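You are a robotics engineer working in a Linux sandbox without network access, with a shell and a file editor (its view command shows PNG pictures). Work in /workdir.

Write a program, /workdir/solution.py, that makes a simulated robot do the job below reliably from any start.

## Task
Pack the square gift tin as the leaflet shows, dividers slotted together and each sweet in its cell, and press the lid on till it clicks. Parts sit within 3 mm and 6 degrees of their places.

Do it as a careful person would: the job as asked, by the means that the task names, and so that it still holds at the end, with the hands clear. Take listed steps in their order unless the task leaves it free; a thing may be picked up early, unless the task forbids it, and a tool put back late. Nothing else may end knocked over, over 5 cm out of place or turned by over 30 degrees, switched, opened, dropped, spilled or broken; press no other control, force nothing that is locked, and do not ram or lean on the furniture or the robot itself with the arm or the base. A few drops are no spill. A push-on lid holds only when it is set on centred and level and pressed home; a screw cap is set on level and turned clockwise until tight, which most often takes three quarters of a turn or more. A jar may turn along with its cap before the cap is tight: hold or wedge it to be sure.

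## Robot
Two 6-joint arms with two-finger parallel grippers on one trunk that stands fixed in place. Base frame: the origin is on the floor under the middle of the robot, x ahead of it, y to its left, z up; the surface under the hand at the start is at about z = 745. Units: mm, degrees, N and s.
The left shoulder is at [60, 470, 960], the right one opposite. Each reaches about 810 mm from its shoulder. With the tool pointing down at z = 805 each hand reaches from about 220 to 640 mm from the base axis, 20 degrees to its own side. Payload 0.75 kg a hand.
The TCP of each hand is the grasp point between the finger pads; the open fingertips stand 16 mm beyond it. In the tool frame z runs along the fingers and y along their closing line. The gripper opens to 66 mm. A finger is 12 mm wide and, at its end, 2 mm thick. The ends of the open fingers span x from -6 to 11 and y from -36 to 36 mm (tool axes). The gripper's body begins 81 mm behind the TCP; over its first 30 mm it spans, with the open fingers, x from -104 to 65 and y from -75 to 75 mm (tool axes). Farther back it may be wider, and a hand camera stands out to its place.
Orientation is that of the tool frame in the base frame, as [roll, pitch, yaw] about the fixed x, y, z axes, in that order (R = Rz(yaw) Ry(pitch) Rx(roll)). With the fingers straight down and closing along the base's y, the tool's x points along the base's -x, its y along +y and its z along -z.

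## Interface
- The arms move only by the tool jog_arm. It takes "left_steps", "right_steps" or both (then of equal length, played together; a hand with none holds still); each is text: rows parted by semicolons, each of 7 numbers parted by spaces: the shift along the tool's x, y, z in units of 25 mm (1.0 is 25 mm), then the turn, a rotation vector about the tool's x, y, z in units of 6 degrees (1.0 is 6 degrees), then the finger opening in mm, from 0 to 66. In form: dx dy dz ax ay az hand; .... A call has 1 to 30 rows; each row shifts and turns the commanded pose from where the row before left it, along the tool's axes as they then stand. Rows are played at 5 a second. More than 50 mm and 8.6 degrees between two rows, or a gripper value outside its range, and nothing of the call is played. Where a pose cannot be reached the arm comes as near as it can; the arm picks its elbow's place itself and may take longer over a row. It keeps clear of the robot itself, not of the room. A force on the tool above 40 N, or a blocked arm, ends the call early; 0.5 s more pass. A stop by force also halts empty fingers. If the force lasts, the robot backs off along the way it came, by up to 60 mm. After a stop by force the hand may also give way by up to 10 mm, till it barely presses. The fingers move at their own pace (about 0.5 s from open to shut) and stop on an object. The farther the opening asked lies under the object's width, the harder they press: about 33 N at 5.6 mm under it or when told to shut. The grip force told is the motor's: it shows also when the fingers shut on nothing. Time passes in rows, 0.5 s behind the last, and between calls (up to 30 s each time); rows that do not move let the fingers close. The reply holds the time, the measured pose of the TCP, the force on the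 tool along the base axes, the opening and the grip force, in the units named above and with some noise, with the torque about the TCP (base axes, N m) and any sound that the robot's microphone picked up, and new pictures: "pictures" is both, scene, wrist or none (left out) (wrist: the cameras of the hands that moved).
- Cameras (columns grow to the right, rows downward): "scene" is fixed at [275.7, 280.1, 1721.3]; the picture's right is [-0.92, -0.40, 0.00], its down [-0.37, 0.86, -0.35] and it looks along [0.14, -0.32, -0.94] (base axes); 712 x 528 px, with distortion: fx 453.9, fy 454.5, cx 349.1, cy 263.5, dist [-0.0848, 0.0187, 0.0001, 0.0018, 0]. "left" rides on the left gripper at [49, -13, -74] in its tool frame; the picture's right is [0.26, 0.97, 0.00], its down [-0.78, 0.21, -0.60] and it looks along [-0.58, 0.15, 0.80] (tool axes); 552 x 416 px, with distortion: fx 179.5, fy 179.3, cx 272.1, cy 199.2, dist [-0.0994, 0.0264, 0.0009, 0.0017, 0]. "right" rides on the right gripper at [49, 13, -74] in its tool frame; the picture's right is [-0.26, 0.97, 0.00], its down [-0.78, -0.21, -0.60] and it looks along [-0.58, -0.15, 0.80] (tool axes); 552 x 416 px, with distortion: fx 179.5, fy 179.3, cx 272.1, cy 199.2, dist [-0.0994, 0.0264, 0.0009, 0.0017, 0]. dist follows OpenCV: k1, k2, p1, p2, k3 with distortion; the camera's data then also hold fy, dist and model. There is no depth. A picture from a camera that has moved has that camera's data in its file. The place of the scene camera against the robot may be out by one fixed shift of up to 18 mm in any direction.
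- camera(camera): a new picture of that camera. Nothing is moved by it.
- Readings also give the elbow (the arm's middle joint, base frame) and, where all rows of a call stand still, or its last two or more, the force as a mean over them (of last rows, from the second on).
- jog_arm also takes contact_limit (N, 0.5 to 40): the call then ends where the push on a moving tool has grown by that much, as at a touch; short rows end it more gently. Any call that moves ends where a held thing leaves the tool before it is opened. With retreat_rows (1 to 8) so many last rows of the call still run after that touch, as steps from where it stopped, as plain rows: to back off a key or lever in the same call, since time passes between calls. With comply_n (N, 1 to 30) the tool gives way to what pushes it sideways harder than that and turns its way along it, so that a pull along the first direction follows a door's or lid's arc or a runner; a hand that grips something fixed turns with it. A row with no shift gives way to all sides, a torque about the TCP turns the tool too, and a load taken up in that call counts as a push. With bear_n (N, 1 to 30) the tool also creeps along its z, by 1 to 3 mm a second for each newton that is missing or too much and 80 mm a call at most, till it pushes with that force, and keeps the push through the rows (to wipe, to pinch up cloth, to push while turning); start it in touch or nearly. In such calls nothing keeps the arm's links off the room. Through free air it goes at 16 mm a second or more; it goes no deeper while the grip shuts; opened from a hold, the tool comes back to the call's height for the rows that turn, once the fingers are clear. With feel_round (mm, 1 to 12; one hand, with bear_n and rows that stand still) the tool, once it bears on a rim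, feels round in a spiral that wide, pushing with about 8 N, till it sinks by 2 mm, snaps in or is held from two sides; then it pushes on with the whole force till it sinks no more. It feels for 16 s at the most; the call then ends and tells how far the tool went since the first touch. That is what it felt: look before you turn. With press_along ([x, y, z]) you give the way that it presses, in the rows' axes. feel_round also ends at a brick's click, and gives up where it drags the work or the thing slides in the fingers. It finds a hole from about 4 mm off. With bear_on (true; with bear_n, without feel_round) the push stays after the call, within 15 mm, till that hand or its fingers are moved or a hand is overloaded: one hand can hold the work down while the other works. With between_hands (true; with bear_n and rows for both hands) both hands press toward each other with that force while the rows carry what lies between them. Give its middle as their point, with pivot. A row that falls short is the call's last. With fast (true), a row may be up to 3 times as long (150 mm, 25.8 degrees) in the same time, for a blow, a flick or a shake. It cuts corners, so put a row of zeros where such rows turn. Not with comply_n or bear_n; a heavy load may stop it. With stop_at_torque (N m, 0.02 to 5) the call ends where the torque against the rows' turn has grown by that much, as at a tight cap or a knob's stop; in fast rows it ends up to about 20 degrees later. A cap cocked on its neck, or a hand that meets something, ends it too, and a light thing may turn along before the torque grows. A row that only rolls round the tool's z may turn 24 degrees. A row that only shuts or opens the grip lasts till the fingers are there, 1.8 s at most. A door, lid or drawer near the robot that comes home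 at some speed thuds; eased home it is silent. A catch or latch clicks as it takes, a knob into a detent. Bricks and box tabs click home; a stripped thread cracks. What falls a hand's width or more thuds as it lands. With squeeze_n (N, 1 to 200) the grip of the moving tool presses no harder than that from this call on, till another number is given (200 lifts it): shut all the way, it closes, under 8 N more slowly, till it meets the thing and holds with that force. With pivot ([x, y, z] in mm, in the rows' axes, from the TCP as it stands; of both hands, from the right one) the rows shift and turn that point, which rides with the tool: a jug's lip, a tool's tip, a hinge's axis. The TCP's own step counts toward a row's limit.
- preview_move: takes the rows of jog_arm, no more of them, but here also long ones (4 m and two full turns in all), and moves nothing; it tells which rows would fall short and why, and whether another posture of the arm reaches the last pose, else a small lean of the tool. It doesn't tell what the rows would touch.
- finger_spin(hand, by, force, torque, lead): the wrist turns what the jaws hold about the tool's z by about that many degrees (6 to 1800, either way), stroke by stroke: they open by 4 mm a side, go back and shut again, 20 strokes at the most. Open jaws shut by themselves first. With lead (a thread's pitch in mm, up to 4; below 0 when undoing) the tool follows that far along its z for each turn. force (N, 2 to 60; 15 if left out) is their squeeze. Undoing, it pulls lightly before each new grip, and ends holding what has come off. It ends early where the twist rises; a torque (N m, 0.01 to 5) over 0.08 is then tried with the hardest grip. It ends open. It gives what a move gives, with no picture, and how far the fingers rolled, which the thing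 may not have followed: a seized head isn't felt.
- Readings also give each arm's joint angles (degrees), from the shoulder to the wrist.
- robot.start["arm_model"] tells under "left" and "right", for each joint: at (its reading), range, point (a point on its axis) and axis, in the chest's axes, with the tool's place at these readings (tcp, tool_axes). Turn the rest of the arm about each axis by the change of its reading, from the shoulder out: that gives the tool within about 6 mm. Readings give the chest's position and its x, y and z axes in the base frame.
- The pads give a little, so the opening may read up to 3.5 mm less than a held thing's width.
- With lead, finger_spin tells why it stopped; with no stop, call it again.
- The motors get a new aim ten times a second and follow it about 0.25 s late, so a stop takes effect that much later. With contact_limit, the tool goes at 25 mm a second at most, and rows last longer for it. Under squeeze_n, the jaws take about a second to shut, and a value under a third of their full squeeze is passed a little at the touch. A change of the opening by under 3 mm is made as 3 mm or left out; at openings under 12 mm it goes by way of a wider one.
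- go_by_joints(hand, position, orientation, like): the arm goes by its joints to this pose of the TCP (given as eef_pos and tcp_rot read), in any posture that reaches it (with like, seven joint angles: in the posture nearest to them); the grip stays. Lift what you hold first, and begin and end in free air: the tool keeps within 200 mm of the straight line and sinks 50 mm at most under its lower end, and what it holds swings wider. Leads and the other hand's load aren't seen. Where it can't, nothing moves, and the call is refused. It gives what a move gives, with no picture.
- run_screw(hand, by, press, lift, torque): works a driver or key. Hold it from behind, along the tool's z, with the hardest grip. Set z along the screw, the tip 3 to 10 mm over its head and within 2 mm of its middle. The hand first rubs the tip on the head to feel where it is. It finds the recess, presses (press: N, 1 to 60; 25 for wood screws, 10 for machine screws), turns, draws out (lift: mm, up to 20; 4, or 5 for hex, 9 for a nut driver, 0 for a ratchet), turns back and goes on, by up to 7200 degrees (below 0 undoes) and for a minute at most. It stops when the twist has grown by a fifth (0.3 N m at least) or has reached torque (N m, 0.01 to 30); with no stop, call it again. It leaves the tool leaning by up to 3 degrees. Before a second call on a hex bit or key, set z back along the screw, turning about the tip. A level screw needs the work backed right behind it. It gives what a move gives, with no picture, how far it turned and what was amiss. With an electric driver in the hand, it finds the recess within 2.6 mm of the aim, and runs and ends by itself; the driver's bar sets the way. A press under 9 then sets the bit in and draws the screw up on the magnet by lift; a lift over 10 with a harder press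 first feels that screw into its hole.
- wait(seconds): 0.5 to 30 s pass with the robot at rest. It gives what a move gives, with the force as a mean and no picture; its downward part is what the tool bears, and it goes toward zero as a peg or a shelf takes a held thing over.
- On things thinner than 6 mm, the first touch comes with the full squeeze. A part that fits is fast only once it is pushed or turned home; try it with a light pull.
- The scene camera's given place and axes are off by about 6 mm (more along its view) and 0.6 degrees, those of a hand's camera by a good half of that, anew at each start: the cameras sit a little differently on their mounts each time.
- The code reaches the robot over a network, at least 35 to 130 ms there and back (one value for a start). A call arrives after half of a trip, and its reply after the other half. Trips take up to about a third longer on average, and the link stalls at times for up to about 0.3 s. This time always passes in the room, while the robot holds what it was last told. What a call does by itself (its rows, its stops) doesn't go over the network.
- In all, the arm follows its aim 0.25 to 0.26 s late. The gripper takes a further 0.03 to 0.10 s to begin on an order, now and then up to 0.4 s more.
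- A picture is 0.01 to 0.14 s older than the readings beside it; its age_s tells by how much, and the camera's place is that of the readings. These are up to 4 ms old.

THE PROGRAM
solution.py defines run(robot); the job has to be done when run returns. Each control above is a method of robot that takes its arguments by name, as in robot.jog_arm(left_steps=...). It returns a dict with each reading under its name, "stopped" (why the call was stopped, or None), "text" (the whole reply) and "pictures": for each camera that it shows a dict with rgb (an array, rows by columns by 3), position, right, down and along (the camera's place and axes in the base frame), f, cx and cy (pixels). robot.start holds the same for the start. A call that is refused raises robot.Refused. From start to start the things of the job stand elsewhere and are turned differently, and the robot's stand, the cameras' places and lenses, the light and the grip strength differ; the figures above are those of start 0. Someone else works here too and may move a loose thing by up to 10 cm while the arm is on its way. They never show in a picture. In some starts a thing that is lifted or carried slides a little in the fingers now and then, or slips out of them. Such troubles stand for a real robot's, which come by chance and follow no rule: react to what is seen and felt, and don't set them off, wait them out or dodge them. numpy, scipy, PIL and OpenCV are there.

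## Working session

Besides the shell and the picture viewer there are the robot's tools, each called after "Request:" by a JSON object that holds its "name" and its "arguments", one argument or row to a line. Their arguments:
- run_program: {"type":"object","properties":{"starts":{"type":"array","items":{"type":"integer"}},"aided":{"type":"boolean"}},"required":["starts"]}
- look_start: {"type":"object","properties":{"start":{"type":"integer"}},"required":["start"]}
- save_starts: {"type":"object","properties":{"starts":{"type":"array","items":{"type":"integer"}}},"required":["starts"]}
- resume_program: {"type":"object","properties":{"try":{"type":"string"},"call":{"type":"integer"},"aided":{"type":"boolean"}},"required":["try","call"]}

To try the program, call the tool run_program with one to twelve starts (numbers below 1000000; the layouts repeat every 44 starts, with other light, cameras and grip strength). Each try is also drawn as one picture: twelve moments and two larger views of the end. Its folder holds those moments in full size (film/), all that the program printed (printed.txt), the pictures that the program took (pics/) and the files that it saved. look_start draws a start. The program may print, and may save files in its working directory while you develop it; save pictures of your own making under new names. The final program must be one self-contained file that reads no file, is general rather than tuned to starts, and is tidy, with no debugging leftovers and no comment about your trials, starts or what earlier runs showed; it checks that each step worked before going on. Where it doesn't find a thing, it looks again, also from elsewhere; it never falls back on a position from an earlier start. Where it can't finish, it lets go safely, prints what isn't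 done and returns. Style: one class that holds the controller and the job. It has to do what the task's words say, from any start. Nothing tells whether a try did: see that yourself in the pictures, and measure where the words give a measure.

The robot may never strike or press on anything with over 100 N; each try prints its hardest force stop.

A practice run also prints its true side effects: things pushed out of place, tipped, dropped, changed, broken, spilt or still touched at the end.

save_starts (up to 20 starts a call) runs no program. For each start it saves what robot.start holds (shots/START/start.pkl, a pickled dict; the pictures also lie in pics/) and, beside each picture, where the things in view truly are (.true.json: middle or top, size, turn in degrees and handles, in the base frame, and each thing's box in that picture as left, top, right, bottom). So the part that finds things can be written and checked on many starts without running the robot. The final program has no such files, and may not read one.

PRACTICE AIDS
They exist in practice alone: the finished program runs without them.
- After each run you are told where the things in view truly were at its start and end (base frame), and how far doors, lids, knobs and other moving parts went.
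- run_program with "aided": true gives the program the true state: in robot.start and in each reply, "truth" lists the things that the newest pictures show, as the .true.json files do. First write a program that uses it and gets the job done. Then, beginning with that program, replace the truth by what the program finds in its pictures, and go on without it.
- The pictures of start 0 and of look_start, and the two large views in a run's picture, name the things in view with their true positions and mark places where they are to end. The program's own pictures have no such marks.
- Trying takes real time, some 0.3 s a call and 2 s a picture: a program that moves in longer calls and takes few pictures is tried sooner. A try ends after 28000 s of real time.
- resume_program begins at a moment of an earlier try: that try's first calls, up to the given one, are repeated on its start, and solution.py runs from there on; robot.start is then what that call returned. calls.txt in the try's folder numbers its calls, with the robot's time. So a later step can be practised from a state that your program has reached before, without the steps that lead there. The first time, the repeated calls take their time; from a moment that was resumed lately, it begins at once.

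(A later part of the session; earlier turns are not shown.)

```bash
cd /workdir && cat src/a_geo.py src/b_vis.py
```

```text
"""Packs the square gift tin as its leaflet shows and presses the lid on.

Poses are 4 x 4 matrices in the base frame (mm), angles are degrees. A thing's own frame has
its origin in the middle of its underside; the tin's x axis runs from guide to guide.
"""
import itertools
import math
from types import SimpleNamespace

import cv2
import numpy as np
from scipy import ndimage
from scipy.optimize import least_squares
from scipy.spatial import ConvexHull, distance
from scipy.spatial.transform import Rotation

LEFT, RIGHT = "left", "right"
OTHER, SIGN = {LEFT: RIGHT, RIGHT: LEFT}, {LEFT: 1, RIGHT: -1}
TABLE = 745.0
CLEAR = TABLE + 100.0                                       # fingertips this high pass over everything

# The arm: shoulder to elbow, elbow to wrist, wrist to TCP.
UPPER, FORE, WRIST = 305.85, 300.0, 199.73
SHOULDER = np.array([60.0, 470.0, 960.0])
REACH = 596.0
TIP = np.array([3.8, 0.0, 15.7])                            # middle of the fingertips, tool frame
SHOWN_GAP = 30.0                                            # opening at which a camera measures its fingers

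# The things.
TIN_IN, TIN_OUT, TIN_FLOOR, TIN_TOP = 90.0, 92.5, 4.0, 54.0
SLOT, CELL, GRID_TOP = 30.0, 60.0, 32.0
SIZE = {"tin": (185.0, 185.0, TIN_TOP), "lid": (192.6, 192.6, 17.0), "card": (179.0, 2.4, 28.0),
        "blondie": (32.0, 32.0, 18.0), "fudge": (29.0, 29.0, 21.0), "snowball": (33.0, 33.0, 32.0)}
SWEETS = ("blondie", "fudge", "snowball")
PERIOD = {"tin": 90, "lid": 90, "card": 180, "blondie": 90, "fudge": 90, "snowball": 15}
FOOT = {"tin": 0.0, "lid": 0.0, "card": 8.0, "blondie": 4.0, "fudge": 4.0, "snowball": 4.0}   # on rack or tray
TILTS = {"blondie": (90,), "fudge": (90, 180), "snowball": (80, 125)}                          # at rest after a fall
BALL_RADIUS, FRILL_TOP = 15.5, 16.4
PECAN = (9.0, 6.0, 21.5)                                    # half length, half width, height
CASE_RINGS = (15.1, FRILL_TOP), (16.6, FRILL_TOP), (13.4, 0.0)      # radius and height: lip inside, outside, foot
LID_PRINT, LID_BEAD, KNOB_TOP, LID_HOME = 83.4, 2.5, 44.0, 40.5


# ---------------------------------------------------------------------------------- geometry

def shift(x=0.0, y=0.0, z=0.0):
    pose = np.eye(4)
    pose[:3, 3] = x, y, z
    return pose


def turn(axis, angle):
    i, j = {"x": (1, 2), "y": (2, 0), "z": (0, 1)}[axis]
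    c, s = math.cos(math.radians(angle)), math.sin(math.radians(angle))
    pose = np.eye(4)
    pose[i, i], pose[i, j], pose[j, i], pose[j, j] = c, -s, s, c
    return pose


def twist(vector):
    """The pose made of a shift and a rotation vector."""
    pose = shift(*vector[:3])
    pose[:3, :3] = Rotation.from_rotvec(vector[3:], degrees=True).as_matrix()
    return pose


def untwist(pose):
    return np.r_[pose[:3, 3], Rotation.from_matrix(pose[:3, :3]).as_rotvec(degrees=True)]


def inverse(pose):
    return np.linalg.inv(pose)


def carry(pose, points):
    return np.asarray(points, float) @ pose[:3, :3].T + pose[:3, 3]


def yaw_of(pose):
    return math.degrees(math.atan2(pose[1, 0], pose[0, 0]))


def tilt_of(pose):
    return math.degrees(math.acos(np.clip(pose[2, 2], -1, 1)))


def level(pose, z=None):
    """The same place and heading without any tilt."""
    return shift(pose[0, 3], pose[1, 3], pose[2, 3] if z is None else z) @ turn("z", yaw_of(pose))


def apart(a, b):
    """Distance between two poses as seen from above."""
    return math.hypot(*(a[:2, 3] - b[:2, 3]))


def wrap(angle, period=360.0):
    return (angle + period / 2) % period - period / 2


def turned_like(pose, model, period):
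    """Of the poses that a symmetric thing cannot tell apart, the one nearest to the model."""
    return pose @ turn("z", period * round(yaw_of(inverse(pose) @ model) / period))


def blend(a, b, part):
    step = untwist(inverse(a) @ b)
    return a @ twist(step * part)


def pointing_down(yaw, lean):
    """The tool with its fingertips at the origin; its camera faces yaw, its fingers lean that way."""
    return turn("z", yaw) @ turn("y", 180 - lean) @ shift(*-TIP)


def shoulder(side):
    return SHOULDER * (1, SIGN[side], 1)


def bearing(side, point):
    """The direction from the shoulder to a point, as seen from above."""
    x, y = point[:2] - shoulder(side)[:2]
    return math.degrees(math.atan2(y, x))


def tool_pose(side, q):
    return (shift(*shoulder(side)) @ turn("z", q[0]) @ turn("y", q[1]) @ shift(z=UPPER) @ turn("y", q[2])
            @ shift(z=FORE) @ turn("z", q[3]) @ turn("y", q[4]) @ turn("z", q[5]) @ shift(z=WRIST))


def joints_for(side, pose):
    """Elbow-up joint angles for a tool pose; a pose beyond reach gives a straight elbow."""
    x, y, z = pose[:3, 3] - WRIST * pose[:3, 2] - shoulder(side)
    bend = math.acos(np.clip((x * x + y * y + z * z - UPPER ** 2 - FORE ** 2) / (2 * UPPER * FORE), -1, 1))
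    lift = math.atan2(math.hypot(x, y), z) - math.atan2(FORE * math.sin(bend), UPPER + FORE * math.cos(bend))
    waist, lift, bend = np.degrees([math.atan2(y, x), lift, bend])
    rest = (turn("z", waist) @ turn("y", lift + bend)).T @ pose
    wrist = [math.atan2(rest[1, 2], rest[0, 2]), math.acos(np.clip(rest[2, 2], -1, 1)),
             math.atan2(rest[2, 1], -rest[2, 0])]
    return np.r_[waist, lift, bend, np.degrees(wrist)]


def sag(q):
    """How far the arm's weight draws each joint past its aim."""
    upper, fore, hand = np.sin(np.radians(np.cumsum(q[[1, 2, 4]])))
    return np.array([0, 0.79 * upper + 0.61 * fore + 0.32 * hand, 0.51 * fore - 0.13 * hand, 0, 0.08 * hand, 0])


def friction(q):
    """How far each joint trails its aim while it moves."""
    return np.array([0.11, 0.11 + 0.64 * abs(sag(q)[1]), 0.33, 0.16, 0.13, 0.12])


def box(low, high):
    """A convex solid as rows (normal, offset); it is where all of them are negative."""
    return np.r_[np.c_[np.eye(3), -np.array(high, float)], np.c_[-np.eye(3), np.array(low, float)]]


def placed(solid, pose):
    return solid @ inverse(pose)


def body(kind, margin=0.0):
    x, y, z = SIZE[kind]
    return box((-x / 2 - margin, -y / 2 - margin, -margin), (x / 2 + margin, y / 2 + margin, z + margin))


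def corners(*sections):
    """The corners of rectangles given as (x from, x to, y from, y to, z)."""
    return np.array([(x, y, s[4]) for s in sections for x in s[:2] for y in s[2:4]], float)


def hull(sections):
    return np.unique(ConvexHull(corners(*sections)).equations.round(6), axis=0)


FINGER = [hull([(-3.5, 11, -1.5, 3, 17.5), (-22, 21, 2, 26, -36), (-28, 21, 3, 28, -50)]),
          hull([(10, 22, 3, 28, -33), (10, 27.5, 3, 28, -39), (10, 29, 3, 29, -48), (10, 26, 3, 30, -57)]),
          hull([(-28, 21, 3, 29, -48), (-28, 21, 3, 29, -82)])]
PALM = box((-104, -75, -200), (30, 75, -78))
TIN_WALLS = [placed(box((TIN_IN, -TIN_OUT, 0), (TIN_OUT, TIN_OUT, TIN_TOP)), turn("z", 90 * k)) for k in range(4)]
RACK = box((-67, -30, -8), (67, 30, 7))


def finger_frames(tool, gap):
    return [tool @ np.diag([1.0, sign, 1, 1]) @ shift(y=gap / 2) for sign in (1, -1)]


def gripper(tool, gap):
    return [placed(part, frame) for frame in finger_frames(tool, gap) for part in FINGER] + [placed(PALM, tool)]


def blocked(eye, points, solids, near=0.0, far=0.995):
    """Which sight lines meet a solid between near and far (the point itself lies at 1)."""
    hit = np.zeros(len(points), bool)
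    for solid in solids:
        rate = (points - eye) @ solid[:, :3].T + 1e-9
        cross = -(solid[:, :3] @ eye + solid[:, 3]) / rate
        hit |= (np.where(rate < 0, cross, near).max(1, initial=near)
                < np.where(rate > 0, cross, far).min(1, initial=far))
    return hit


# ------------------------------------------------------------------------------------ vision

def project(view, points):
    local = (points - view.pose[:3, 3]) @ view.pose[:3, :3]
    depth = np.maximum(local[..., 2], 1e-3)
    x, y = np.clip(local[..., 0] / depth, -9, 9), np.clip(local[..., 1] / depth, -9, 9)
    k1, k2, p1, p2, k3 = view.dist
    r = x * x + y * y
    gain = 1 + np.polyval([k3, k2, k1, 0], np.minimum(r, view.field))
    bent = np.stack([x * gain + 2 * p1 * x * y + p2 * (r + 2 * x * x),
                     y * gain + 2 * p2 * x * y + p1 * (r + 2 * y * y)], -1)
    return bent * view.focal + view.centre


def in_picture(view, pixels, border=3):
    return np.all((pixels > border) & (pixels < np.array(view.rgb.shape[1::-1]) - 1 - border), -1)


def sample(image, pixels):
    return cv2.remap(image, pixels.astype(np.float32), None, cv2.INTER_LINEAR, borderMode=cv2.BORDER_REPLICATE)


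def make_view(picture):
    pose = shift(*picture["position"])
    pose[:3, :3] = Rotation.from_matrix(np.array([picture[k] for k in ("right", "down", "along")]).T).as_matrix()
    focal = np.array([picture["f"], picture.get("fy", picture["f"])])
    centre = np.array([picture["cx"], picture["cy"]]) - 0.5
    return SimpleNamespace(rgb=np.asarray(picture["rgb"], np.float32), pose=pose, focal=focal, centre=centre,
                           dist=picture.get("dist", np.zeros(5)), field=1.6 * np.sum((centre / focal) ** 2),
                           side=None, hands=[])


def ramp(value, low, high):
    return np.clip((value - low) / (high - low), 0, 1)


def colour(name, rgb):
    """How surely (0 to 1) each pixel has the named colour."""
    r, g, b = np.moveaxis(rgb / (rgb.max(-1, keepdims=True) + 12), -1, 0)
    if name == "green":
        return ramp(g - np.maximum(r, b) + 0.07 * ramp(rgb[..., 1], 60, 25) * ramp(g - b, 0.15, 0.3), 0.03, 0.14)
    if name == "red":
        return ramp(r - g - np.abs(g - b), 0.22, 0.42)
    if name == "orange":
        return ramp(rgb @ np.float32([1, -0.5, -0.65]), 22, 90)
    return ramp(g - b, 0.05, 0.14) * ramp(2 * g - r - b, -0.12, -0.04) * ramp(r - g, -0.05, -0.01)


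# Each kind of edge: the colour mix that rises outward across it, the colour that must end there,
# and the rise that counts as a clear edge.
EDGE_KINDS = {"rim": ((1, -2, 1), None, 24), "floor": ((0.5, 0, -1), None, 12), "red": ((-1, 2, -1), None, 40),
              "frill": ((1, -1, 0), None, 14), "case": ((0, 1, 0), None, 40), "any": ((1, 1, 1), None, 30),
              "dark": ((0.3, 0.4, 0.3), None, 40), "pecan": ((-0.7, -0.3, 0.8), None, 20),
              "green": ((0.8, 0, 0.2), "green", 24), "orange": ((-1, 0.5, 0.65), "orange", 26),
              "brown": ((-0.3, 1, 0.1), None, 32), "shade": ((-0.5, -0.5, 0), None, 24)}


def edge(kind, start, end, outward, spacing=4.0):
    """Points along a straight edge, with its direction and a step toward its outer side."""
    start, end = np.array(start, float), np.array(end, float)
    length = np.linalg.norm(end - start)
    count = max(1, round(length / spacing))
    points = start + np.outer((np.arange(count) + 0.5) / count, end - start)
    return kind, points, np.tile((end - start) / length, (count, 1)), np.tile(np.array(outward, float), (count, 1))


def outline(kind, size, eye, spacing=(2, 2, 2.5), bevel=1.5):
    """The edges of a box that part it from its background as seen from the eye."""
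    half = np.array(size) / 2
    middle = np.array([0, 0, half[2]])
    edges = []
    for along, sa, sb in itertools.product(range(3), (1, -1), (1, -1)):
        axis, a, b = np.roll(np.eye(3), -along, 0) * [[1], [sa], [sb]]
        at = middle + (a + b) * half
        if ((eye - at) @ a > 0) != ((eye - at) @ b > 0) and half[along] > 2:
            outward = np.cross(axis, eye - at)
            outward *= np.sign(outward @ (a + b)) / np.linalg.norm(outward)
            at = at + bevel * (outward - a - b)
            run = axis * (half - bevel - 1)
            edges.append(edge(kind, at - run, at + run, outward, spacing[along]))
    return edges


def square(edges_of_side, eye):
    """The edges of one side of a square thing, repeated on all four."""
    edges = []
    for k in range(4):
        quarter = turn("z", 90 * k)[:3, :3]
        edges += [(kind, *(part @ quarter.T for part in parts)) for kind, *parts in edges_of_side(eye @ quarter)]
    return edges


def tin_edges(eye):
    def side(eye):
        band = (1.95, 0, -13 if eye[0] - TIN_OUT > 0.02 * (eye[2] - TIN_TOP) else 0)
        edges = [edge("rim", (91.2, -86, TIN_TOP), (91.2, 86, TIN_TOP), band)]
        for a, b in ((-86, -38), (-22, 22), (38, 86)):
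            kind, points, along, outward = edge("floor", (TIN_IN, a, TIN_FLOOR), (TIN_IN, b, TIN_FLOOR), (1, 0, 0))
            mouth = points + (eye - points) * (TIN_TOP - TIN_FLOOR) / (eye[2] - TIN_FLOOR)
            seen = np.abs(mouth[:, :2]).max(1) < TIN_IN - 5
            edges.append((kind, points[seen], along[seen], outward[seen]))
        return edges
    return square(side, eye)


def lid_edges(eye):
    half, top = SIZE["lid"][0] / 2, SIZE["lid"][2]

    def side(eye):
        z = LID_BEAD if eye[0] > half else top
        return [edge("rim", (LID_PRINT, -80, top), (LID_PRINT, 80, top), (half - LID_PRINT, 0, 0)),
                edge("red", (half, -86, z), (half, 86, z), (1, 0, 0))]
    return square(side, eye)


def circle(count):
    angle = np.linspace(0, 2 * math.pi, count, endpoint=False)
    return np.c_[np.cos(angle), np.sin(angle), 0 * angle]


def ball_edge(eye):
    """The outline of a snowball where it stands out of its case."""
    sight, outward = eye - (0, 0, FRILL_TOP), circle(36)
    frame, sine = Rotation.align_vectors([sight], [(0, 0, 1)])[0], BALL_RADIUS / np.linalg.norm(sight)
    normal = frame.apply(outward * math.sqrt(1 - sine ** 2) + (0, 0, sine))
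    far, along = normal[:, 2] > 0.3, frame.apply(np.cross((0, 0, 1), outward))
    return "any", normal[far] * BALL_RADIUS + (0, 0, FRILL_TOP), along[far], normal[far]


def snowball_edges(eye):
    """Where the red paper case meets the ball, the outline of the case, and that of the ball over it."""
    outward = circle(36)
    inner, top, foot = (outward * radius + (0, 0, z) for radius, z in CASE_RINGS)
    facing = np.sum((eye - top) * outward, 1) / (eye - top)[:, 2]
    outer = np.where(facing[:, None] > 0.3, foot, top)
    near, along = facing > -0.3, np.cross((0, 0, 1), outward)
    return [("frill", inner[near], along[near], outward[near]), ("case", outer[near], along[near], outward[near]),
            ball_edge(eye)]


def fallen_snowball_edges(eye):
    """The outlines of the case and the ball as they show from the side or from below."""
    outward = circle(36)
    _, top, foot = (outward * radius + (0, 0, z) for radius, z in CASE_RINGS)
    along, up = np.cross((0, 0, 1), outward), (top - foot) / FRILL_TOP
    near = np.sum((eye - top) * np.cross(along, up), 1) > 0
    end, beyond = (near, -up) if eye[2] > 0 else (~near, outward)
    sides = [edge("case", foot[i], top[i], outward[i], 2.5) for i in np.flatnonzero(near != np.roll(near, 1))]
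    return sides + [("case", top[near], along[near], up[near]), ("case", foot[end], along[end], beyond[end]),
                    ball_edge(eye)]


def fudge_edges(eye):
    """Its outline, and that of the oval pecan, which lies along its x axis."""
    ring = circle(30)
< truncated lines 359-378 >
..., 4, 2), 0),
         "snowball": snowball_edges, "fudge": fudge_edges, "blondie": blondie_edges, "fingers": finger_edges,
         "covered blondie": lambda eye: outline("brown", SIZE["blondie"], eye),
         "fallen blondie": lambda eye: outline("orange", SIZE["blondie"], eye),
         "fallen fudge": lambda eye: outline("brown", SIZE["fudge"], eye), "fallen snowball": fallen_snowball_edges}


def edge_strength(kind, profiles, width):
    """How clearly an edge shows at each half pixel of each profile; 1 is a clear edge."""
    mix, inside, clear = EDGE_KINDS[kind]
    signal = (100 * np.log(profiles + 20) if kind in ("frill", "case", "pecan") else profiles) @ np.float32(mix) / clear
    strength = 4 * ndimage.gaussian_filter1d(signal, 1.2, axis=1, order=1)
    if kind == "any":
        strength = 4 * np.linalg.norm(ndimage.gaussian_filter1d(profiles, 1.2, axis=1, order=1), axis=2) / clear
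    if kind == "rim":
        ridge = -10 * ndimage.gaussian_filter1d(signal, 2, axis=1, order=2)
        strength = np.where(width[:, None] < 2.6, ridge, strength)
    if inside:
        member = colour(inside, profiles)
        ends = ndimage.maximum_filter1d(np.roll(member, 3, 1), 3, axis=1) - np.roll(member, -4, 1)
        strength *= ramp(ndimage.maximum_filter1d(ends, 3, axis=1), 0.1, 0.5)
    return strength


def visible_edges(view, kind, pose, solids=(), alike=()):
    """The edge points of a thing that no solid hides and that lie on no like-coloured one, by kind of edge.

    Each has its pixel, the edge's direction and outward normal there, the width of the band
    outside it, and its motion along the normal per unit of the thing's own twist.
    """
    eye = view.pose[:3, 3]
    edges = sorted(EDGES[kind](carry(inverse(pose), eye)), key=lambda e: e[0])
    for name, group in itertools.groupby(edges, key=lambda e: e[0]):
        points, along, outward = (np.concatenate(part) for part in list(zip(*group))[1:])
        world = carry(pose, points)
        pixels = project(view, world)
        seen = in_picture(view, pixels) & ~blocked(eye, world, [*view.hands, *solids])
        seen &= ~blocked(eye, world, alike, 0, 9)
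        if seen.any():
            points, along, outward, pixels = points[seen], along[seen], outward[seen], pixels[seen]
            flow = np.stack([project(view, carry(pose, points + 0.1 * axis)) - pixels for axis in np.eye(3)], -1) * 10
            tangent = np.einsum("nij,nj->ni", flow, along)
            tangent /= np.linalg.norm(tangent, axis=1, keepdims=True) + 1e-9
            normal = tangent[:, ::-1] * (1, -1)
            width = np.einsum("ni,nij,nj->n", normal, flow, outward)
            normal *= np.where(width < 0, -1, 1)[:, None]
            pull = np.einsum("ni,nij->nj", normal, flow)
            yield SimpleNamespace(name=name, pixels=pixels, tangent=tangent, normal=normal, width=np.abs(width),
                                  motion=np.c_[pull, np.radians(np.cross(points, pull))])


def search_edges(view, kind, pose, radius, solids, alike):
    """Looks across each visible edge point, up to radius pixels either way.

    Gives the strengths found, each point's motion, where on its profile the edge is expected, and
    whether that edge shows in any light.
    """
    steps = np.arange(-2 * radius - 8, 2 * radius + 9) / 2
    found = [(np.zeros((0, len(steps) - 14)), np.zeros((0, 6)), np.zeros(0), np.zeros(0, bool))]
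    for part in visible_edges(view, kind, pose, solids, alike):
        line = part.pixels[:, None] + part.normal[:, None] * steps[:, None]
        profiles = np.mean([sample(view.rgb, line + k * part.tangent[:, None]) for k in (-1.5, -0.5, 0.5, 1.5)], 0)
        found.append((edge_strength(part.name, profiles, part.width)[:, 7:-7], part.motion,
                      np.where((part.name == "rim") & (part.width < 2.6), part.width / 2, 0),
                      np.full(len(line), part.name not in ("floor", "shade"))))
    return [np.concatenate(part) for part in zip(*found)]


def vote(strength, motion, mean, spread):
    """The twist that lays most edge points on an edge, by a narrowing random search."""
    random = np.random.default_rng(0)
    middle = strength.shape[1] // 2
    votes = np.pad(ramp(strength, 0.25, 1), ((0, 0), (1, 1)))
    tries = mean + random.normal(size=(4000, 6)) * spread
    for blur in np.geomspace(max(middle / 6, 2), 2, 6):
        smooth = ndimage.gaussian_filter1d(ndimage.maximum_filter1d(votes, int(blur) | 1, axis=1), blur / 1.5, axis=1)
        smooth[:, [0, -1]] = 0
        index = np.clip(np.rint(2 * tries @ motion.T).astype(int) + middle + 1, 0, votes.shape[1] - 1)
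        score = smooth[np.arange(len(motion)), index].sum(1) - 0.3 * np.sum(((tries - mean) / spread) ** 2, 1)
        best = tries[np.argsort(-score)[:60]]
        a, b, c = random.integers(60, size=(3, 1500))
        tries = np.r_[best, best[a // 2] + 0.45 * (best[b] - best[c])]
    return best[0]


def nearest_peaks(strength, expected, radius):
    """Offset (pixels) and weight of the edge on each profile that is clearest and nearest."""
    before, here, after = strength[:, :-2], strength[:, 1:-1], strength[:, 2:]
    place = (np.arange(here.shape[1]) - here.shape[1] // 2) / 2 - expected[:, None]
    merit = np.where((here >= before) & (here > after), here, 0) / (1 + (place / radius) ** 2)
    at = np.arange(len(here)), merit.argmax(1)
    curve = np.minimum(before[at] - 2 * here[at] + after[at], -1e-6)
    offset = place[at] + np.clip((before[at] - after[at]) / curve, -1, 1) / 4
    return offset, ramp(here[at], 0.3, 1) * (merit[at] > 0)


def fit(kind, guess, views, spread, radius=6, solids=(), alike=()):
    """Refines a thing's pose on its edges. Spread is the guess's doubt in the thing's own axes.

    The result holds the pose, how many edge points agree with it, their share of those that
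    should show, and the pose's information matrix.
    """
    spread = np.array(spread, float)
    result = SimpleNamespace(pose=guess, count=0.0, share=0.0, information=np.zeros((6, 6)))
    for span in [r for r in (radius, radius // 3) if r > 4] + [4, 2, 2]:
        found = [search_edges(view, kind, result.pose, span, solids, alike) for view in views]
        strength, motion, expected, sure = (np.concatenate(part) for part in zip(*found))
        if len(motion) < 6:
            result.count = result.share = 0.0
            break
        back = untwist(inverse(result.pose) @ guess)
        if span > 4:
            result.pose = result.pose @ twist(vote(strength, motion, back, spread))
            continue
        offset, clear = nearest_peaks(strength, expected, span)
        step = np.zeros(6)
        for scale in np.geomspace(span / 2, 0.4, 5):
            weight = clear / (1 + ((motion @ step - offset) / scale) ** 2) / 0.7 ** 2
            result.information = motion.T @ (motion * weight[:, None])
            step = np.linalg.solve(result.information + np.diag(spread ** -2),
                                   motion.T @ (weight * offset) + back / spread ** 2)
        result.pose = result.pose @ twist(step)
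        agree = (clear > 0.15) & (np.abs(motion @ step - offset) < 0.9)
        result.count, result.share = float(agree.sum()), max(agree.mean(), agree[sure].sum() / max(sure.sum(), 30))
    return result


# What each thing looks like from above: the height to look at, the score that is worth a closer look,
# and zones (feature, weight, from, to) given as distances outside its footprint.
LOOKS = {"tin": (TIN_TOP, 0.1, [("rim", 0.7, -4, 4), ("cream", 0.3, -22, -5), ("cream", -0.4, 6, 16),
                                ("rim", -1.0, -93, -9), ("red", -1.5, -10, -4)]),
         "lid": (17, 0.4, [("red", 0.8, -10, -1), ("red", -0.8, 6, 16), ("rim", 0.5, -96, -14)]),
         "card": (22, 0.35, [("green", 1, -2, 1.5), ("green", -0.7, 12, 22), ("red", -1, -2, 20)]),
         "fudge": (16, 0.55, [("dark", 1, -8, -1), ("dark", -1, 8, 14)]),
         "blondie": (13, 0.5, [("orange", 1, -16, -1), ("orange", -1, 7, 13)]),
         "snowball": (FRILL_TOP, 0.25, [("line", 1, -2, 2), ("line", -1, -17, -7), ("line", -0.5, 9, 14),
                                        ("dark", -2, -17, -5), ("orange", -2, -17, 0)]),
         "fallen snowball": (FRILL_TOP, 0.25, [("red", 1, -17, -4), ("red", -1, 5, 14), ("rim", -1, 8, 20)])}


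def features(view, pixels, pitch):
    """Maps (0 to 1) of what marks the things, on a level plane whose points show at these pixels."""
    smooth = cv2.GaussianBlur(view.rgb, (0, 0), 0.6)
    redness = smooth @ np.float32([1, -2, 1]) / (cv2.dilate(smooth[..., 0], np.ones((5, 5))) + 40)
    thin = cv2.morphologyEx(np.maximum(redness, -0.03), cv2.MORPH_TOPHAT, np.ones((9, 9)))
    rgb = sample(view.rgb, pixels)
    r, g, b = np.moveaxis(rgb / (cv2.medianBlur(np.uint8(rgb), int(80 / pitch) | 1) + np.float32(8)), -1, 0)
    line = cv2.morphologyEx(g, cv2.MORPH_BLACKHAT, cv2.getStructuringElement(cv2.MORPH_ELLIPSE, (7, 7)))
    maps = {name: colour(name, rgb) for name in ("green", "red", "cream")}
    maps.update(rim=sample(cv2.dilate(ramp(thin, 0.06, 0.16), np.ones((2, 2))), pixels), line=ramp(line, 0.04, 0.16),
                dark=ramp(g, 0.8, 0.62) * ramp(g - b, 0.22, 0.12), orange=ramp(g - b, 0.08, 0.18) * ramp(r, 0.4, 0.55))
    return maps


def find(looks, view, area, count=1, solids=()):
    """The likeliest places of a thing of these looks within an area (x from, x to, y from, y to), best first."""
    kind, (height, least, zones) = looks.split()[-1], LOOKS[looks]
    length, width, _ = SIZE[kind]
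    pitch = 3.0 if width > 100 else 1.5
    foot = TABLE + FOOT[kind]
    extent = math.ceil((math.hypot(length, width) / 2 + 22) / pitch)
    xs, ys = (np.arange(low - extent * pitch, high + extent * pitch, pitch) for low, high in (area[:2], area[2:]))
    plane = np.stack(np.meshgrid(xs, ys, [foot + height], indexing="ij"), -1)[:, :, 0]
    pixels = project(view, plane)
    free = ~blocked(view.pose[:3, 3], plane[::3, ::3].reshape(-1, 3), [*view.hands, *solids])
    free = np.kron(free.reshape(plane[::3, ::3].shape[:2]), np.ones((3, 3)))[:len(xs), :len(ys)]
    seen = in_picture(view, pixels) * free
    maps = {name: np.float32(feature * seen) for name, feature in features(view, pixels, pitch).items()}
    grid = np.stack(np.meshgrid(*[np.arange(-extent, extent + 1) * pitch] * 2, indexing="ij"), -1)
    best, heading = np.full(seen.shape, -9.0), np.zeros(seen.shape)
    for yaw in range(0, PERIOD[kind], 3 if length > 100 else 15):
        local = np.abs(grid @ turn("z", yaw)[:2, :2])
        outside = np.hypot(*local.T) - length / 2 if kind == "snowball" else (local - (length / 2, width / 2)).max(-1)
        kernels = {}
        for name, weight, low, high in zones:
            zone = (outside >= low) & (outside <= high)
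            kernels[name] = kernels.get(name, 0) + weight * zone / zone.sum()
        score = sum(cv2.filter2D(maps[name], -1, np.float32(kernel)) for name, kernel in kernels.items())
        heading[score > best] = yaw
        best = np.maximum(best, score)
    best, heading, plane = (part[extent:-extent, extent:-extent] for part in (best, heading, plane))
    places = []
    while len(places) < count and best.max() > least:
        at = np.unravel_index(best.argmax(), best.shape)
        places.append((best[at], shift(*plane[at][:2], foot) @ turn("z", heading[at])))
        best[overlaps(kind, places[-1][1], plane)] = -9
    return places


def overlaps(kind, pose, points):
    """Whether a thing of the same kind at these points would be the one at this pose."""
    local = np.abs(carry(inverse(pose), points))
    return (local[..., 0] < 0.85 * SIZE[kind][0]) & (local[..., 1] < max(0.85 * SIZE[kind][1], 24))


def marks(view, pose, points, step, solids=()):
    """Colours at those points of a thing that show, and on both sides of each, one step away."""
    world = carry(pose, np.array(points, float) + np.multiply.outer((0, 1, -1), step)[:, None])
    pixels = project(view, world)
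    hidden = blocked(view.pose[:3, 3], world.reshape(-1, 3), [*view.hands, *solids]).reshape(3, -1)
    return np.log(sample(view.rgb, pixels) + 20)[:, np.all(in_picture(view, pixels) & ~hidden, 0)]


def guide_evidence(view, tin):
    """Above zero where the dark guides show on the walls that this pose of the tin puts them on."""
    points = list(itertools.product((-86, 86), (-33, -27, 27, 33), (12, 18, 24, 30)))
    here, *beside = marks(view, tin, points, (0, 19, 0), [placed(wall, tin) for wall in TIN_WALLS])[..., 1]
    return float(np.sum(np.clip(np.min(beside, 0) - here, 0, 0.4) - 0.15))


def notches(view, card):
    """How much a divider's top edge differs at the slots from the edge beside them."""
    found = []
    for slot in (-SLOT, SLOT):
        points = list(itertools.product(slot + np.arange(-3, 4), [0], (25, 28)))
        here, before, after = marks(view, card, points, (9, 0, 0))
        if len(here) == len(points):
            change = np.linalg.norm(here - (before + after) / 2, axis=1) - np.linalg.norm(before - after, axis=1) / 2
            found.append(np.sort(change)[-4:].mean())
    return min(found, default=0.0)


def pecan_evidence(views, fudge):
    """Above zero where the pecan's colour shows on the side that this pose of a fudge puts it on."""
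    evidence, points = 0.0, carry(fudge, 3 * circle(8) + (0, 0, PECAN[2] + 1.5))
    for view in views:
        pixels = project(view, points)
        seen = in_picture(view, pixels) & ~blocked(view.pose[:3, 3], points, [placed(body("fudge"), fudge)] + view.hands)
        r, _, b = np.log(sample(view.rgb, pixels[None])[0] + 20).T
        evidence += np.sum(seen * (ramp(r - b, 0.3, 0.7) - 0.4))
    return evidence


def lengthwise(views, card, alike):
    """How far along its x axis a divider's green lies from where this pose has it."""
    world = carry(card, [(x, 0, 26.5) for x in range(-129, 130)])
    green, shifts = np.zeros(len(world)), np.arange(-40, 41)
    for view in views:
        eye, pixels = view.pose[:3, 3], project(view, world)
        seen = in_picture(view, pixels) & ~blocked(eye, world, view.hands) & ~blocked(eye, world, alike, 0, 9)
        green += seen * (colour("green", sample(view.rgb, pixels[None])[0]) - 0.4)
    return shifts[np.argmax(np.convolve(green, np.ones(179), "valid") - 0.1 * np.abs(shifts))]


def table_edge(view, known):
    """The x of the table's front edge, which is known to lie before that x."""
    xs = np.arange(known + 12, 130, -2.0)
    plane = np.stack(np.meshgrid(xs, np.arange(-160, 161, 8.0), [TABLE], indexing="ij"), -1)[:, :, 0]
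    pixels = project(view, plane)
    seen = in_picture(view, pixels) & ~blocked(view.pose[:3, 3], plane.reshape(-1, 3), view.hands).reshape(len(xs), -1)
    blue = np.log(sample(view.rgb, pixels)[..., 2] + 20)
    for row in range(6, len(xs)):
        both = seen[row] & seen[row - 6]
        if both.sum() < 8 or np.mean(blue[row - 6, both] - blue[row, both] > 0.25) > 0.7:
            return xs[row]
    return known
```

```bash
cd /workdir && cat src/c_plan.py src/d_ctl.py
```

```text
# ---------------------------------------------------------------------------------- planning

# How each thing is held: height of the hold over its foot, how far the fingertips reach beyond the
# hold, its width there, how much wider the fingers come down, and the squeeze (soft food dents from 7 N on).
HOLDS = {"tin": SimpleNamespace(height=38.0, depth=0.0, width=2.5, room=16.0, squeeze=200),
         "lid": SimpleNamespace(height=36.0, depth=9.0, width=27.0, room=16.0, squeeze=200),
         "card": SimpleNamespace(height=14.0, depth=0.0, width=2.4, room=16.0, squeeze=200),
         "blondie": SimpleNamespace(height=9.5, depth=0.0, width=32.0, room=10.0, squeeze=3),
         "fudge": SimpleNamespace(height=13.0, depth=0.0, width=29.0, room=10.0, squeeze=3),
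         "snowball": SimpleNamespace(height=16.0, depth=4.0, width=32.0, room=11.0, squeeze=3)}
LET_GO = 4.0                        # by so much the fingers open in a cell
HOVER = TABLE + TIN_TOP + 16.0      # a carried thing's foot stays this high
FINGER_ENDS = corners((-1.3, 8.9, 0, 0.6, 15.7)), corners((-15.9, 17, 4.1, 19.1, -25))
HAND_BODY = corners((-28, 28, -75, 75, -81), (-104, 65, -26, 26, -81), (45, 60, -25, 25, -68),
                    (-112, 40, -26, 26, -145), (-45, 45, -45, 45, -220))
HAND = np.r_[HAND_BODY, corners((-6, 11, -20, 20, 16))]
DIRECTIONS = np.array([(turn("z", around) @ turn("y", slant))[:3, 2]
                       for around in range(0, 360, 15) for slant in range(30, 151, 20)])


def clearance(points, others):
    """The width of the gap between two convex clouds of points."""
    return ((points @ DIRECTIONS.T).min(0) - (others @ DIRECTIONS.T).max(0)).max()


def reachable(side, pose):
    wrist = pose[:3, 3] - WRIST * pose[:3, 2]
    if not 230 < np.linalg.norm(wrist - shoulder(side)) < REACH or pose[0, 3] < 245:
        return False
    q = joints_for(side, pose)
    return abs(q[3]) < 95 and 16 < q[4] < 118 and abs(q[5]) < 155


def within_reach(side, pose, bend=22):
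    """The pose, leaned outward about the fingertips as far as it takes to keep the elbow so far bent."""
    tip = carry(pose, TIP)
    pivot = shift(*tip) @ turn("z", bearing(side, tip))
    for lean in range(0, 40, 2):
        leaned = pivot @ turn("y", -lean) @ inverse(pivot) @ pose
        if joints_for(side, leaned)[2] > bend:
            break
    return leaned


def lookout(side, x, y, way):
    """A tool pose whose camera sees that spot of the table from so far, clear of the fingers."""
    outward = bearing(side, (x, y))
    for lean in range(-4, 60, 4):
        pose = shift(x, y, TABLE) @ turn("z", outward) @ turn("y", 180 - lean) @ shift(0.14 * way - 49, 0, 74 - way)
        pose = shift(z=max(0, CLEAR - carry(pose, TIP)[2])) @ pose
        if reachable(side, pose):
            return pose
    return None


def viewpoints(side, camera, mount, things, other=None):
    """Tool poses from which the shut hand's camera measures these things well, best first.

    Each thing is (kind, pose, doubt, solids that hide it, solids that look like it). The poses
    keep clear of the leaflet and of the other hand, if that is given as a cloud of points.
    """
    random = np.random.default_rng(1)
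    middle = things[0][1][:3, 3] * (1, 1, 0) + (0, 0, TABLE + TIN_TOP)
    found = []
    for _ in range(9000):
        swing, lean, spin, way, across, up = random.uniform((-70, 0, -150, 160, -42, 12), (70, 44, 150, 330, 42, 40))
        tool = turn("z", bearing(side, middle) + swing) @ turn("y", 180 - lean) @ turn("z", spin)
        sight = tool @ mount @ turn("x", up) @ turn("y", across)
        tool = shift(*middle - carry(sight, (0, 0, way))) @ tool
        hand = carry(tool, HAND)
        if hand[:, 2].min() < CLEAR or hand[:, 0].max() > max(590, middle[0] + 130) or not reachable(side, tool):
            continue
        if other is not None and (clearance(hand, other) < 45 or SIGN[side] * (hand - other.mean(0))[:, 1].mean() < 60):
            continue
        view = SimpleNamespace(**{**vars(camera), "pose": tool @ mount, "hands": gripper(tool, 0)})
        worth = 0.0
        for kind, pose, doubt, solids, alike in things:
            edges = visible_edges(view, kind, pose, solids, alike)
            motion = np.concatenate([np.zeros((1, 6))] + [part.motion for part in edges])
            worth += np.linalg.slogdet(motion.T @ motion + np.diag(1 / np.square(doubt)))[1] + 2 * math.log(len(motion))
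        found.append((worth, tool))
        if len(found) == 300:
            break
    if not found:
        raise RuntimeError(f"the {side} hand has no place to look from")
    return [tool for _, tool in sorted(found, key=lambda item: -item[0])]


def varied(side, poses, count, known):
    """Picks the poses whose joint angles differ most from each other and from the known ones."""
    joints = np.array([joints_for(side, pose) for pose in poses])
    weights, chosen, known = (2, 1, 1, 1, 1, 0.5), [], list(known)
    for _ in range(count):
        index = distance.cdist(joints * weights, np.array(known) * weights).min(1).argmax() if known else 0
        known.append(joints[index])
        chosen.append(poses[index])
    return chosen


def fingers_at(tool, gap, z):
    """The corners (x, y) of the fingers at a height."""
    low, high = (np.concatenate([carry(frame, end) for frame in finger_frames(tool, gap)]) for end in FINGER_ENDS)
    return (low + (high - low) * ((z - low[:, 2:]) / (high - low)[:, 2:]))[:, :2]


def finger_room(tool, gap):
    """Least distance of the fingers from the rim and from the dividers, which give a little; in the tin's frame."""
    cell = CELL * np.round(carry(tool, TIP)[:2] / CELL)
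    return min(TIN_IN - np.abs(fingers_at(tool, gap, TIN_TOP)).max(),
               SLOT - np.abs(fingers_at(tool, gap, GRID_TOP) - cell).max())


def cover(kind):
    """How far the fingertips reach down over a thing that they hold."""
    return (KNOB_TOP if kind == "lid" else SIZE[kind][2]) - HOLDS[kind].height + HOLDS[kind].depth


def grips(kind):
    """Ways to hold a thing: a cost, and the tool's pose in the thing's frame."""
    hold = HOLDS[kind]
    spots = {"tin": [((x / 40) ** 2, shift(x, y)) for x in (-50, -25, 0, 25, 50) for y in (-91.2, 91.2)],
             "lid": [(0, turn("z", yaw)) for yaw in range(0, 90, 15)],
             "card": [(0, shift()), (15, shift(-48))]}.get(kind, [(0, shift())])
    for (cost, spot), lean in itertools.product(spots, range(-20, 41 if kind == "lid" else 33, 4)):
        yield cost + (lean / 10) ** 2, spot @ shift(z=hold.height) @ pointing_down(0, lean) @ shift(z=hold.depth)


def inside(pose, tin, height=math.inf):
    """Whether a pose lies within the tin's walls and under that height."""
    return np.all(np.abs(carry(inverse(tin), pose[:3, 3])) < (TIN_IN, TIN_IN, height))


def in_cell(kind, pose, tin):
    return kind in SWEETS and inside(pose, tin)


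def stances(kind, pose, tin):
    """The turns in which a symmetric thing may be taken or put; in a cell it may be tipped off the wall."""
    rolls = (0, -3, 3, -6, 6) if in_cell(kind, pose, tin) and apart(pose, tin) > SLOT else (0,)
    return [SimpleNamespace(angle=angle, cost=(roll / 6) ** 2, pose=turn("z", angle) @ tipped(kind, roll))
            for angle in range(0, 360, PERIOD[kind]) for roll in rolls]


def tipped(kind, roll):
    return shift(z=SIZE[kind][1] / 2 * abs(math.sin(math.radians(roll)))) @ turn("x", roll)


def strain(side, kind, pose, grip, tin):
    """What it costs a hand to hold a thing at this pose, infinite where it cannot."""
    tool = pose @ grip
    if not (reachable(side, tool) and reachable(side, shift(z=max(20, HOVER - pose[2, 3])) @ tool)):
        return math.inf
    near_tin = apart(pose, tin) < 230 and kind != "lid"
    if carry(tool, HAND_BODY)[:, 2].min() < TABLE + (TIN_TOP + 4 if near_tin else 30):
        return math.inf
    q = joints_for(side, tool)
    cost = (q[5] / 110) ** 4 + (q[3] / 70) ** 2 + 4 * (30 / q[2]) ** 3 + 8 / q[4]
    if in_cell(kind, pose, tin):
        room = finger_room(inverse(tin) @ tool, HOLDS[kind].width + LET_GO)
        cost += math.inf if room < -2.5 else 0.6 * max(0, 4 - room) ** 2
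    return cost


def plan(side, kind, source, target, tin):
    """The easiest way for a hand to take a thing from one pose to another; its cost is infinite if there is none.

    The tin has to end in the very heading asked for, and the fudge should, for its pecan's sake.
    """
    takes, puts = stances(kind, source, tin), stances(kind, target, tin)
    change = np.subtract.outer([take.angle for take in takes], [put.angle for put in puts])
    fine = np.where(change % {"tin": 360, "fudge": 180}.get(kind, 1), math.inf if kind == "tin" else 40, 0)
    best = SimpleNamespace(cost=math.inf)
    for cost, grip in sorted(grips(kind), key=lambda item: item[0]):
        if cost > best.cost:
            break
        first = [take.cost + strain(side, kind, source @ take.pose, grip, tin) for take in takes]
        if min(first) == math.inf:
            continue
        last = [put.cost + strain(side, kind, target @ put.pose, grip, tin) for put in puts]
        costs = cost + np.add.outer(first, last) + fine
        if costs.min() < best.cost:
            i, j = np.unravel_index(costs.argmin(), costs.shape)
            best = SimpleNamespace(side=side, cost=costs.min(), grip=grip, take=takes[i].pose, put=puts[j].pose)
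    return best


def route(kind, source, place, tin, empty_cells):
    """The first leg of the easiest way to a place in the tin: direct, or to an empty cell for a new grip."""
    def leg(side, start, stop):
        return SimpleNamespace(**vars(plan(side, kind, start, tin @ stop, tin)), stop=stop)

    ways = [leg(side, source, place) for side in OTHER]
    if kind in SWEETS and min(way.cost for way in ways) > 13:
        for cell, angle in itertools.product(empty_cells, (0, 90) if kind == "fudge" else (0,)):
            way = leg(RIGHT, source, cell @ turn("z", angle))
            way.cost += 6 + min(leg(side, tin @ way.stop, place).cost for side in OTHER)
            ways.append(way)
    return min(ways, key=lambda way: way.cost)


def border(pose, length, width):
    """Points all round a rectangle."""
    x, y = np.linspace(-length / 2, length / 2, 20), np.linspace(-width / 2, width / 2, 20)
    return carry(pose, [(a, b, 0) for a, b in [*itertools.product(x, y[[0, -1]]), *itertools.product(x[[0, -1]], y)]])


def tin_spots(tin, obstacles, edge_x):
    """Free spots to slide the tin to, those that serve both arms best first."""
    def overhang(pose):
        return edge_x - carry(pose, corners((-TIN_OUT, TIN_OUT, -TIN_OUT, TIN_OUT, 0)))[:, 0].min()

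    def room(pose):
        sides = np.abs(carry(inverse(pose), obstacles)[:, :2]).max(1).min(initial=500) - TIN_OUT
        off_leaflet = 0.5 * (tin[0, 3] - pose[0, 3]) + 8 - 0.3 * abs(pose[1, 3] - tin[1, 3])
        return np.array([sides - 14, pose[0, 3] - edge_x - 72, off_leaflet])

    def cost(pose):
        left, right = (math.hypot(*(pose[:3, 3] - shoulder(side))[:2]) for side in (LEFT, RIGHT))
        return ((max(0, left - 560) / 16) ** 2 + (max(0, right - 520) / 36) ** 2 + max(0, overhang(pose) + 5) / 8
                + (wrap(yaw_of(pose), 90) / 20) ** 2 + apart(pose, tin) / 150)

    square_up = -wrap(yaw_of(tin), 90)
    spots = [shift(x, y) @ level(tin, TABLE) @ turn("z", square_up * part)
             for x in range(-260, 1, 10) for y in range(-200, 201, 10) for part in (0, 0.5, 0.8, 1)]
    needed = np.minimum(room(tin) - 1, 0)
    for spot in sorted(spots, key=cost):
        if all(np.all(room(blend(tin, spot, part)) >= needed) for part in np.linspace(1, 0.1, 10)):
            yield spot


def explain(sightings, mounts):
    """The joint offsets, camera mounts and places of the tin that agree best with the sightings.

    A sighting holds what one hand's camera saw of its own fingers (stay None) or of the tin during
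    one of its stays at one place. Those that the others contradict are left out.
    """
    places = {seen.stay: level(seen.pose, TABLE) for seen in sightings if seen.stay is not None}
    doubt = np.array([1, 1, 1, 2.5, 2.5, 2.5, 3.5, 3.5, 3.5, 0.35, 0.35, 0.35])
    used = list(sightings)

    def model(x):
        hands = dict(zip(mounts, x[:24].reshape(2, 12) * doubt))
        return SimpleNamespace(used=used, offset={side: part[:6] for side, part in hands.items()},
                               mount={side: mounts[side] @ twist(part[6:]) for side, part in hands.items()},
                               tin={stay: places[stay] @ shift(a, b) @ turn("z", c)
                                    for stay, (a, b, c) in zip(places, x[24:].reshape(-1, 3))})

    def errors(x):
        now, parts = model(x), [x[:24], x[24:] / 100]
        for seen in used:
            pose = now.mount[seen.side] @ seen.from_camera
            if seen.stay is not None:
                pose = inverse(now.tin[seen.stay]) @ tool_pose(seen.side, seen.joints + now.offset[seen.side]) @ pose
            parts.append(seen.weight @ untwist(pose))
        return np.concatenate(parts)

    while True:
        solution = least_squares(errors, np.zeros(24 + 3 * len(places)), method="lm", ftol=1e-4)
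        misfits = np.sum(solution.fun[len(solution.x):].reshape(-1, 6) ** 2, 1)
        if misfits.max(initial=0) < 45:
            return model(solution.x)
        del used[misfits.argmax()]


# ----------------------------------------------------------------------------------- the job

# The leaflet's steps: what goes in, and its places in the tin.
LEAFLET = [("card", [shift(0, y, TIN_FLOOR) for y in (SLOT, -SLOT)]),
           ("card", [shift(x, 0, TIN_FLOOR) @ turn("z", 90) for x in (SLOT, -SLOT)]),
           ("blondie", [shift(z=TIN_FLOOR)]),
           ("blondie", [shift(z=TIN_FLOOR + SIZE["blondie"][2])]),
           ("fudge", [shift(x, y, TIN_FLOOR) for x in (CELL, -CELL) for y in (CELL, -CELL)]),
           ("snowball", [shift(x, y, TIN_FLOOR) for x, y in ((CELL, 0), (0, CELL), (-CELL, 0), (0, -CELL))]),
           ("lid", [shift(z=LID_HOME)])]
STEPS = [(kind, place) for kind, places in LEAFLET for place in places]

# Spots (x, y, distance) from which each hand looks over its half of the table.
SURVEY = {LEFT: [(400, 300, 330), (620, 300, 380), (300, 340, 330), (420, 170, 280), (420, 440, 280), (290, 220, 280),
                 (290, 440, 280), (520, 380, 300), (620, 120, 340), (700, 450, 340)],
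          RIGHT: [(470, -250, 360), (340, -260, 300), (400, -130, 280), (540, -170, 280), (560, -340, 280),
                  (430, -380, 280), (300, -380, 280), (290, -130, 280), (640, -200, 280)]}


def loose_thing(kind, pose, merit=1.0, notched=0.0):
    """A thing that is still to be moved: how well it was seen and, of a divider, how clearly its slots face up."""
    return SimpleNamespace(kind=kind, pose=pose, merit=merit, notched=notched, inspected=False)


class TinPacker:
    """Drives both arms, keeps track of the things on the table and does the job."""

    def __init__(self, robot):
        self.robot, self.reply = robot, robot.start
        self.arms = {}
        for side in (LEFT, RIGHT):
            read, camera = self.read(side), make_view(robot.camera(camera=side)["pictures"][side])
            mount = inverse(read) @ camera.pose
            self.arms[side] = SimpleNamespace(aim=read, goal=read, lost_aim=True, opening=min(self.gap(side), 66),
                                              trim=np.zeros(6), offset=np.zeros(6), camera=camera,
                                              given_mount=mount, mount=mount, load=None, hold=None, source=None)
        self.sightings, self.stay, self.model = [], 0, None
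        self.tin, self.tin_lost, self.spot = None, True, None
        self.tray, self.vacant, self.edge = None, None, 240.0
        self.loose, self.packed, self.way = [], [], None
        self.heard = ""

    # ------------------------------------------------------------------------------ the arms

    def read(self, side):
        pose = shift(*self.reply[side + "_eef_pos"])
        pose[:3, :3] = Rotation.from_euler("xyz", self.reply[side + "_tcp_rot"], degrees=True).as_matrix()
        return pose

    def gap(self, side):
        return float(self.reply[side + "_finger_gap"])

    def joints(self, side):
        return joints_for(side, self.read(side)) + self.arms[side].offset

    def tool(self, side):
        """Where the tool truly is, as far as the calibration knows."""
        return tool_pose(side, self.joints(side))

    def command(self, side, q, lead=0.0):
        """The pose to ask for so that the arm comes to rest at the true joint angles q."""
        arm = self.arms[side]
        return tool_pose(side, q - arm.offset - sag(q) + arm.trim + lead)

    def jump(self, side, pose):
        """Goes to a pose in free air by an absolute order, after which the arm's aim is known."""
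        arm = self.arms[side]
        aim = self.command(side, joints_for(side, pose))
        angles = Rotation.from_matrix(aim[:3, :3]).as_euler("xyz", degrees=True)
        self.reply = self.robot.go_by_joints(hand=side, position=aim[:3, 3].tolist(), orientation=angles.tolist())
        arm.aim, arm.goal, arm.lost_aim = aim, pose, False

    def play(self, side, aims, **options):
        """Plays commanded poses as rows; raises if the robot ends the call early."""
        arm = self.arms[side]
        for first in range(0, len(aims), 30):
            rows = []
            for aim in aims[first:first + 30]:
                step = untwist(inverse(arm.aim) @ aim) / (25, 25, 25, 6, 6, 6)
                rows.append(" ".join(f"{value:.5f}" for value in (*step, arm.opening)))
                arm.aim = aim
            self.reply = self.robot.jog_arm(**{side + "_steps": "; ".join(rows)}, **options)
            self.heard += str(self.reply.get("heard", ""))
            reason = self.reply["stopped"] or next((key for key in self.reply if "out of reach" in key), None)
            if reason:
                arm.aim, arm.goal, arm.lost_aim = self.command(side, self.joints(side)), self.tool(side), True
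                raise RuntimeError(f"the {side} arm stopped: {reason}")

    def move(self, side, pose, step=20.0, straight=True, learn=0.12):
        """Moves the fingertips along a line (or by the joints, at an even height), leading the friction."""
        arm = self.arms[side]
        start, end = self.joints(side), joints_for(side, pose)
        if end[2] < 12:
            raise RuntimeError(f"the {side} arm does not reach that far")
        first, last = carry(self.tool(side), TIP), carry(pose, TIP)
        for count in itertools.count(1):
            path = [tool_pose(side, q) for q in np.linspace(start, end, count + 1)]
            path = [shift(*(tip - carry(way, TIP)) * (straight, straight, 1)) @ way
                    for way, tip in zip(path, np.linspace(first, last, count + 1))]
            steps = np.array([untwist(inverse(a) @ b) for a, b in zip(path, path[1:])]).reshape(-1, 2, 3)
            if np.all(np.linalg.norm(steps, axis=2) < (step, min(6.0, step / 3))) or count > 150:
                break
        path = [joints_for(side, way) for way in path]
        aims, lead = [], np.zeros(6)
        for before, q in zip(path, path[1:]):
            lead = np.clip(lead + 8 * (q - before), -friction(q), friction(q))
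            aims.append(self.command(side, q, lead))
        slack = np.linalg.norm(untwist(inverse(arm.aim) @ aims[0]).reshape(2, 3), axis=1)
        parts = math.ceil(max(slack / (48, 8.4)))
        aims = [blend(arm.aim, aims[0], k / parts) for k in range(1, parts)] + aims
        self.play(side, aims + [aims[-1]] * 2 + [self.command(side, end)])
        arm.goal = pose
        arm.trim = np.clip(arm.trim + learn * np.clip(end - self.joints(side), -1, 1), -2, 2)

    def miss(self, side):
        """How far the fingertips are from their goal, along the base axes."""
        return carry(self.tool(side), TIP) - carry(self.arms[side].goal, TIP)

    def settle(self, side, pose, within=1.0, step=20.0):
        """Moves to a pose and corrects until the fingertips are there."""
        for attempt in range(8):
            self.move(side, pose, step, learn=0.3 if attempt else 0.12)
            if np.linalg.norm(self.miss(side) * (1, 1, 0.5)) < within + 0.06 * attempt:
                return

    def travel(self, side, pose):
        """Goes to a pose over everything on the table."""
        here = self.tool(side)
        rise, drop = (CLEAR - carry(end, TIP)[2] for end in (here, pose))
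        if rise > 5:
            self.move(side, within_reach(side, shift(z=rise) @ here))
        if self.arms[side].lost_aim:
            self.jump(side, self.tool(side))
        self.move(side, within_reach(side, shift(z=drop) @ pose) if drop > 5 else pose, 36, straight=False)
        if drop > 5:
            self.move(side, pose)

    def set_fingers(self, side, opening):
        """Opens or shuts the fingers, no harder than what they hold can bear."""
        arm = self.arms[side]
        if opening != arm.opening:
            arm.opening = float(np.clip(opening, 0, 66))
            squeeze = HOLDS[arm.load].squeeze if arm.load else 200
            self.play(side, [arm.aim] * (3 if squeeze == 200 else 7), squeeze_n=squeeze)

    def look(self, camera):
        """A new picture, placed by the calibration and with the hands marked as things in the way."""
        view = make_view(self.robot.camera(camera=camera)["pictures"][camera])
        if camera in self.arms:
            view.side, view.joints, view.tool = camera, joints_for(camera, self.read(camera)), self.tool(camera)
            view.pose = view.tool @ self.arms[camera].mount
        view.hands = [solid for side in self.arms for solid in gripper(self.tool(side), self.gap(side))]
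        return view
```

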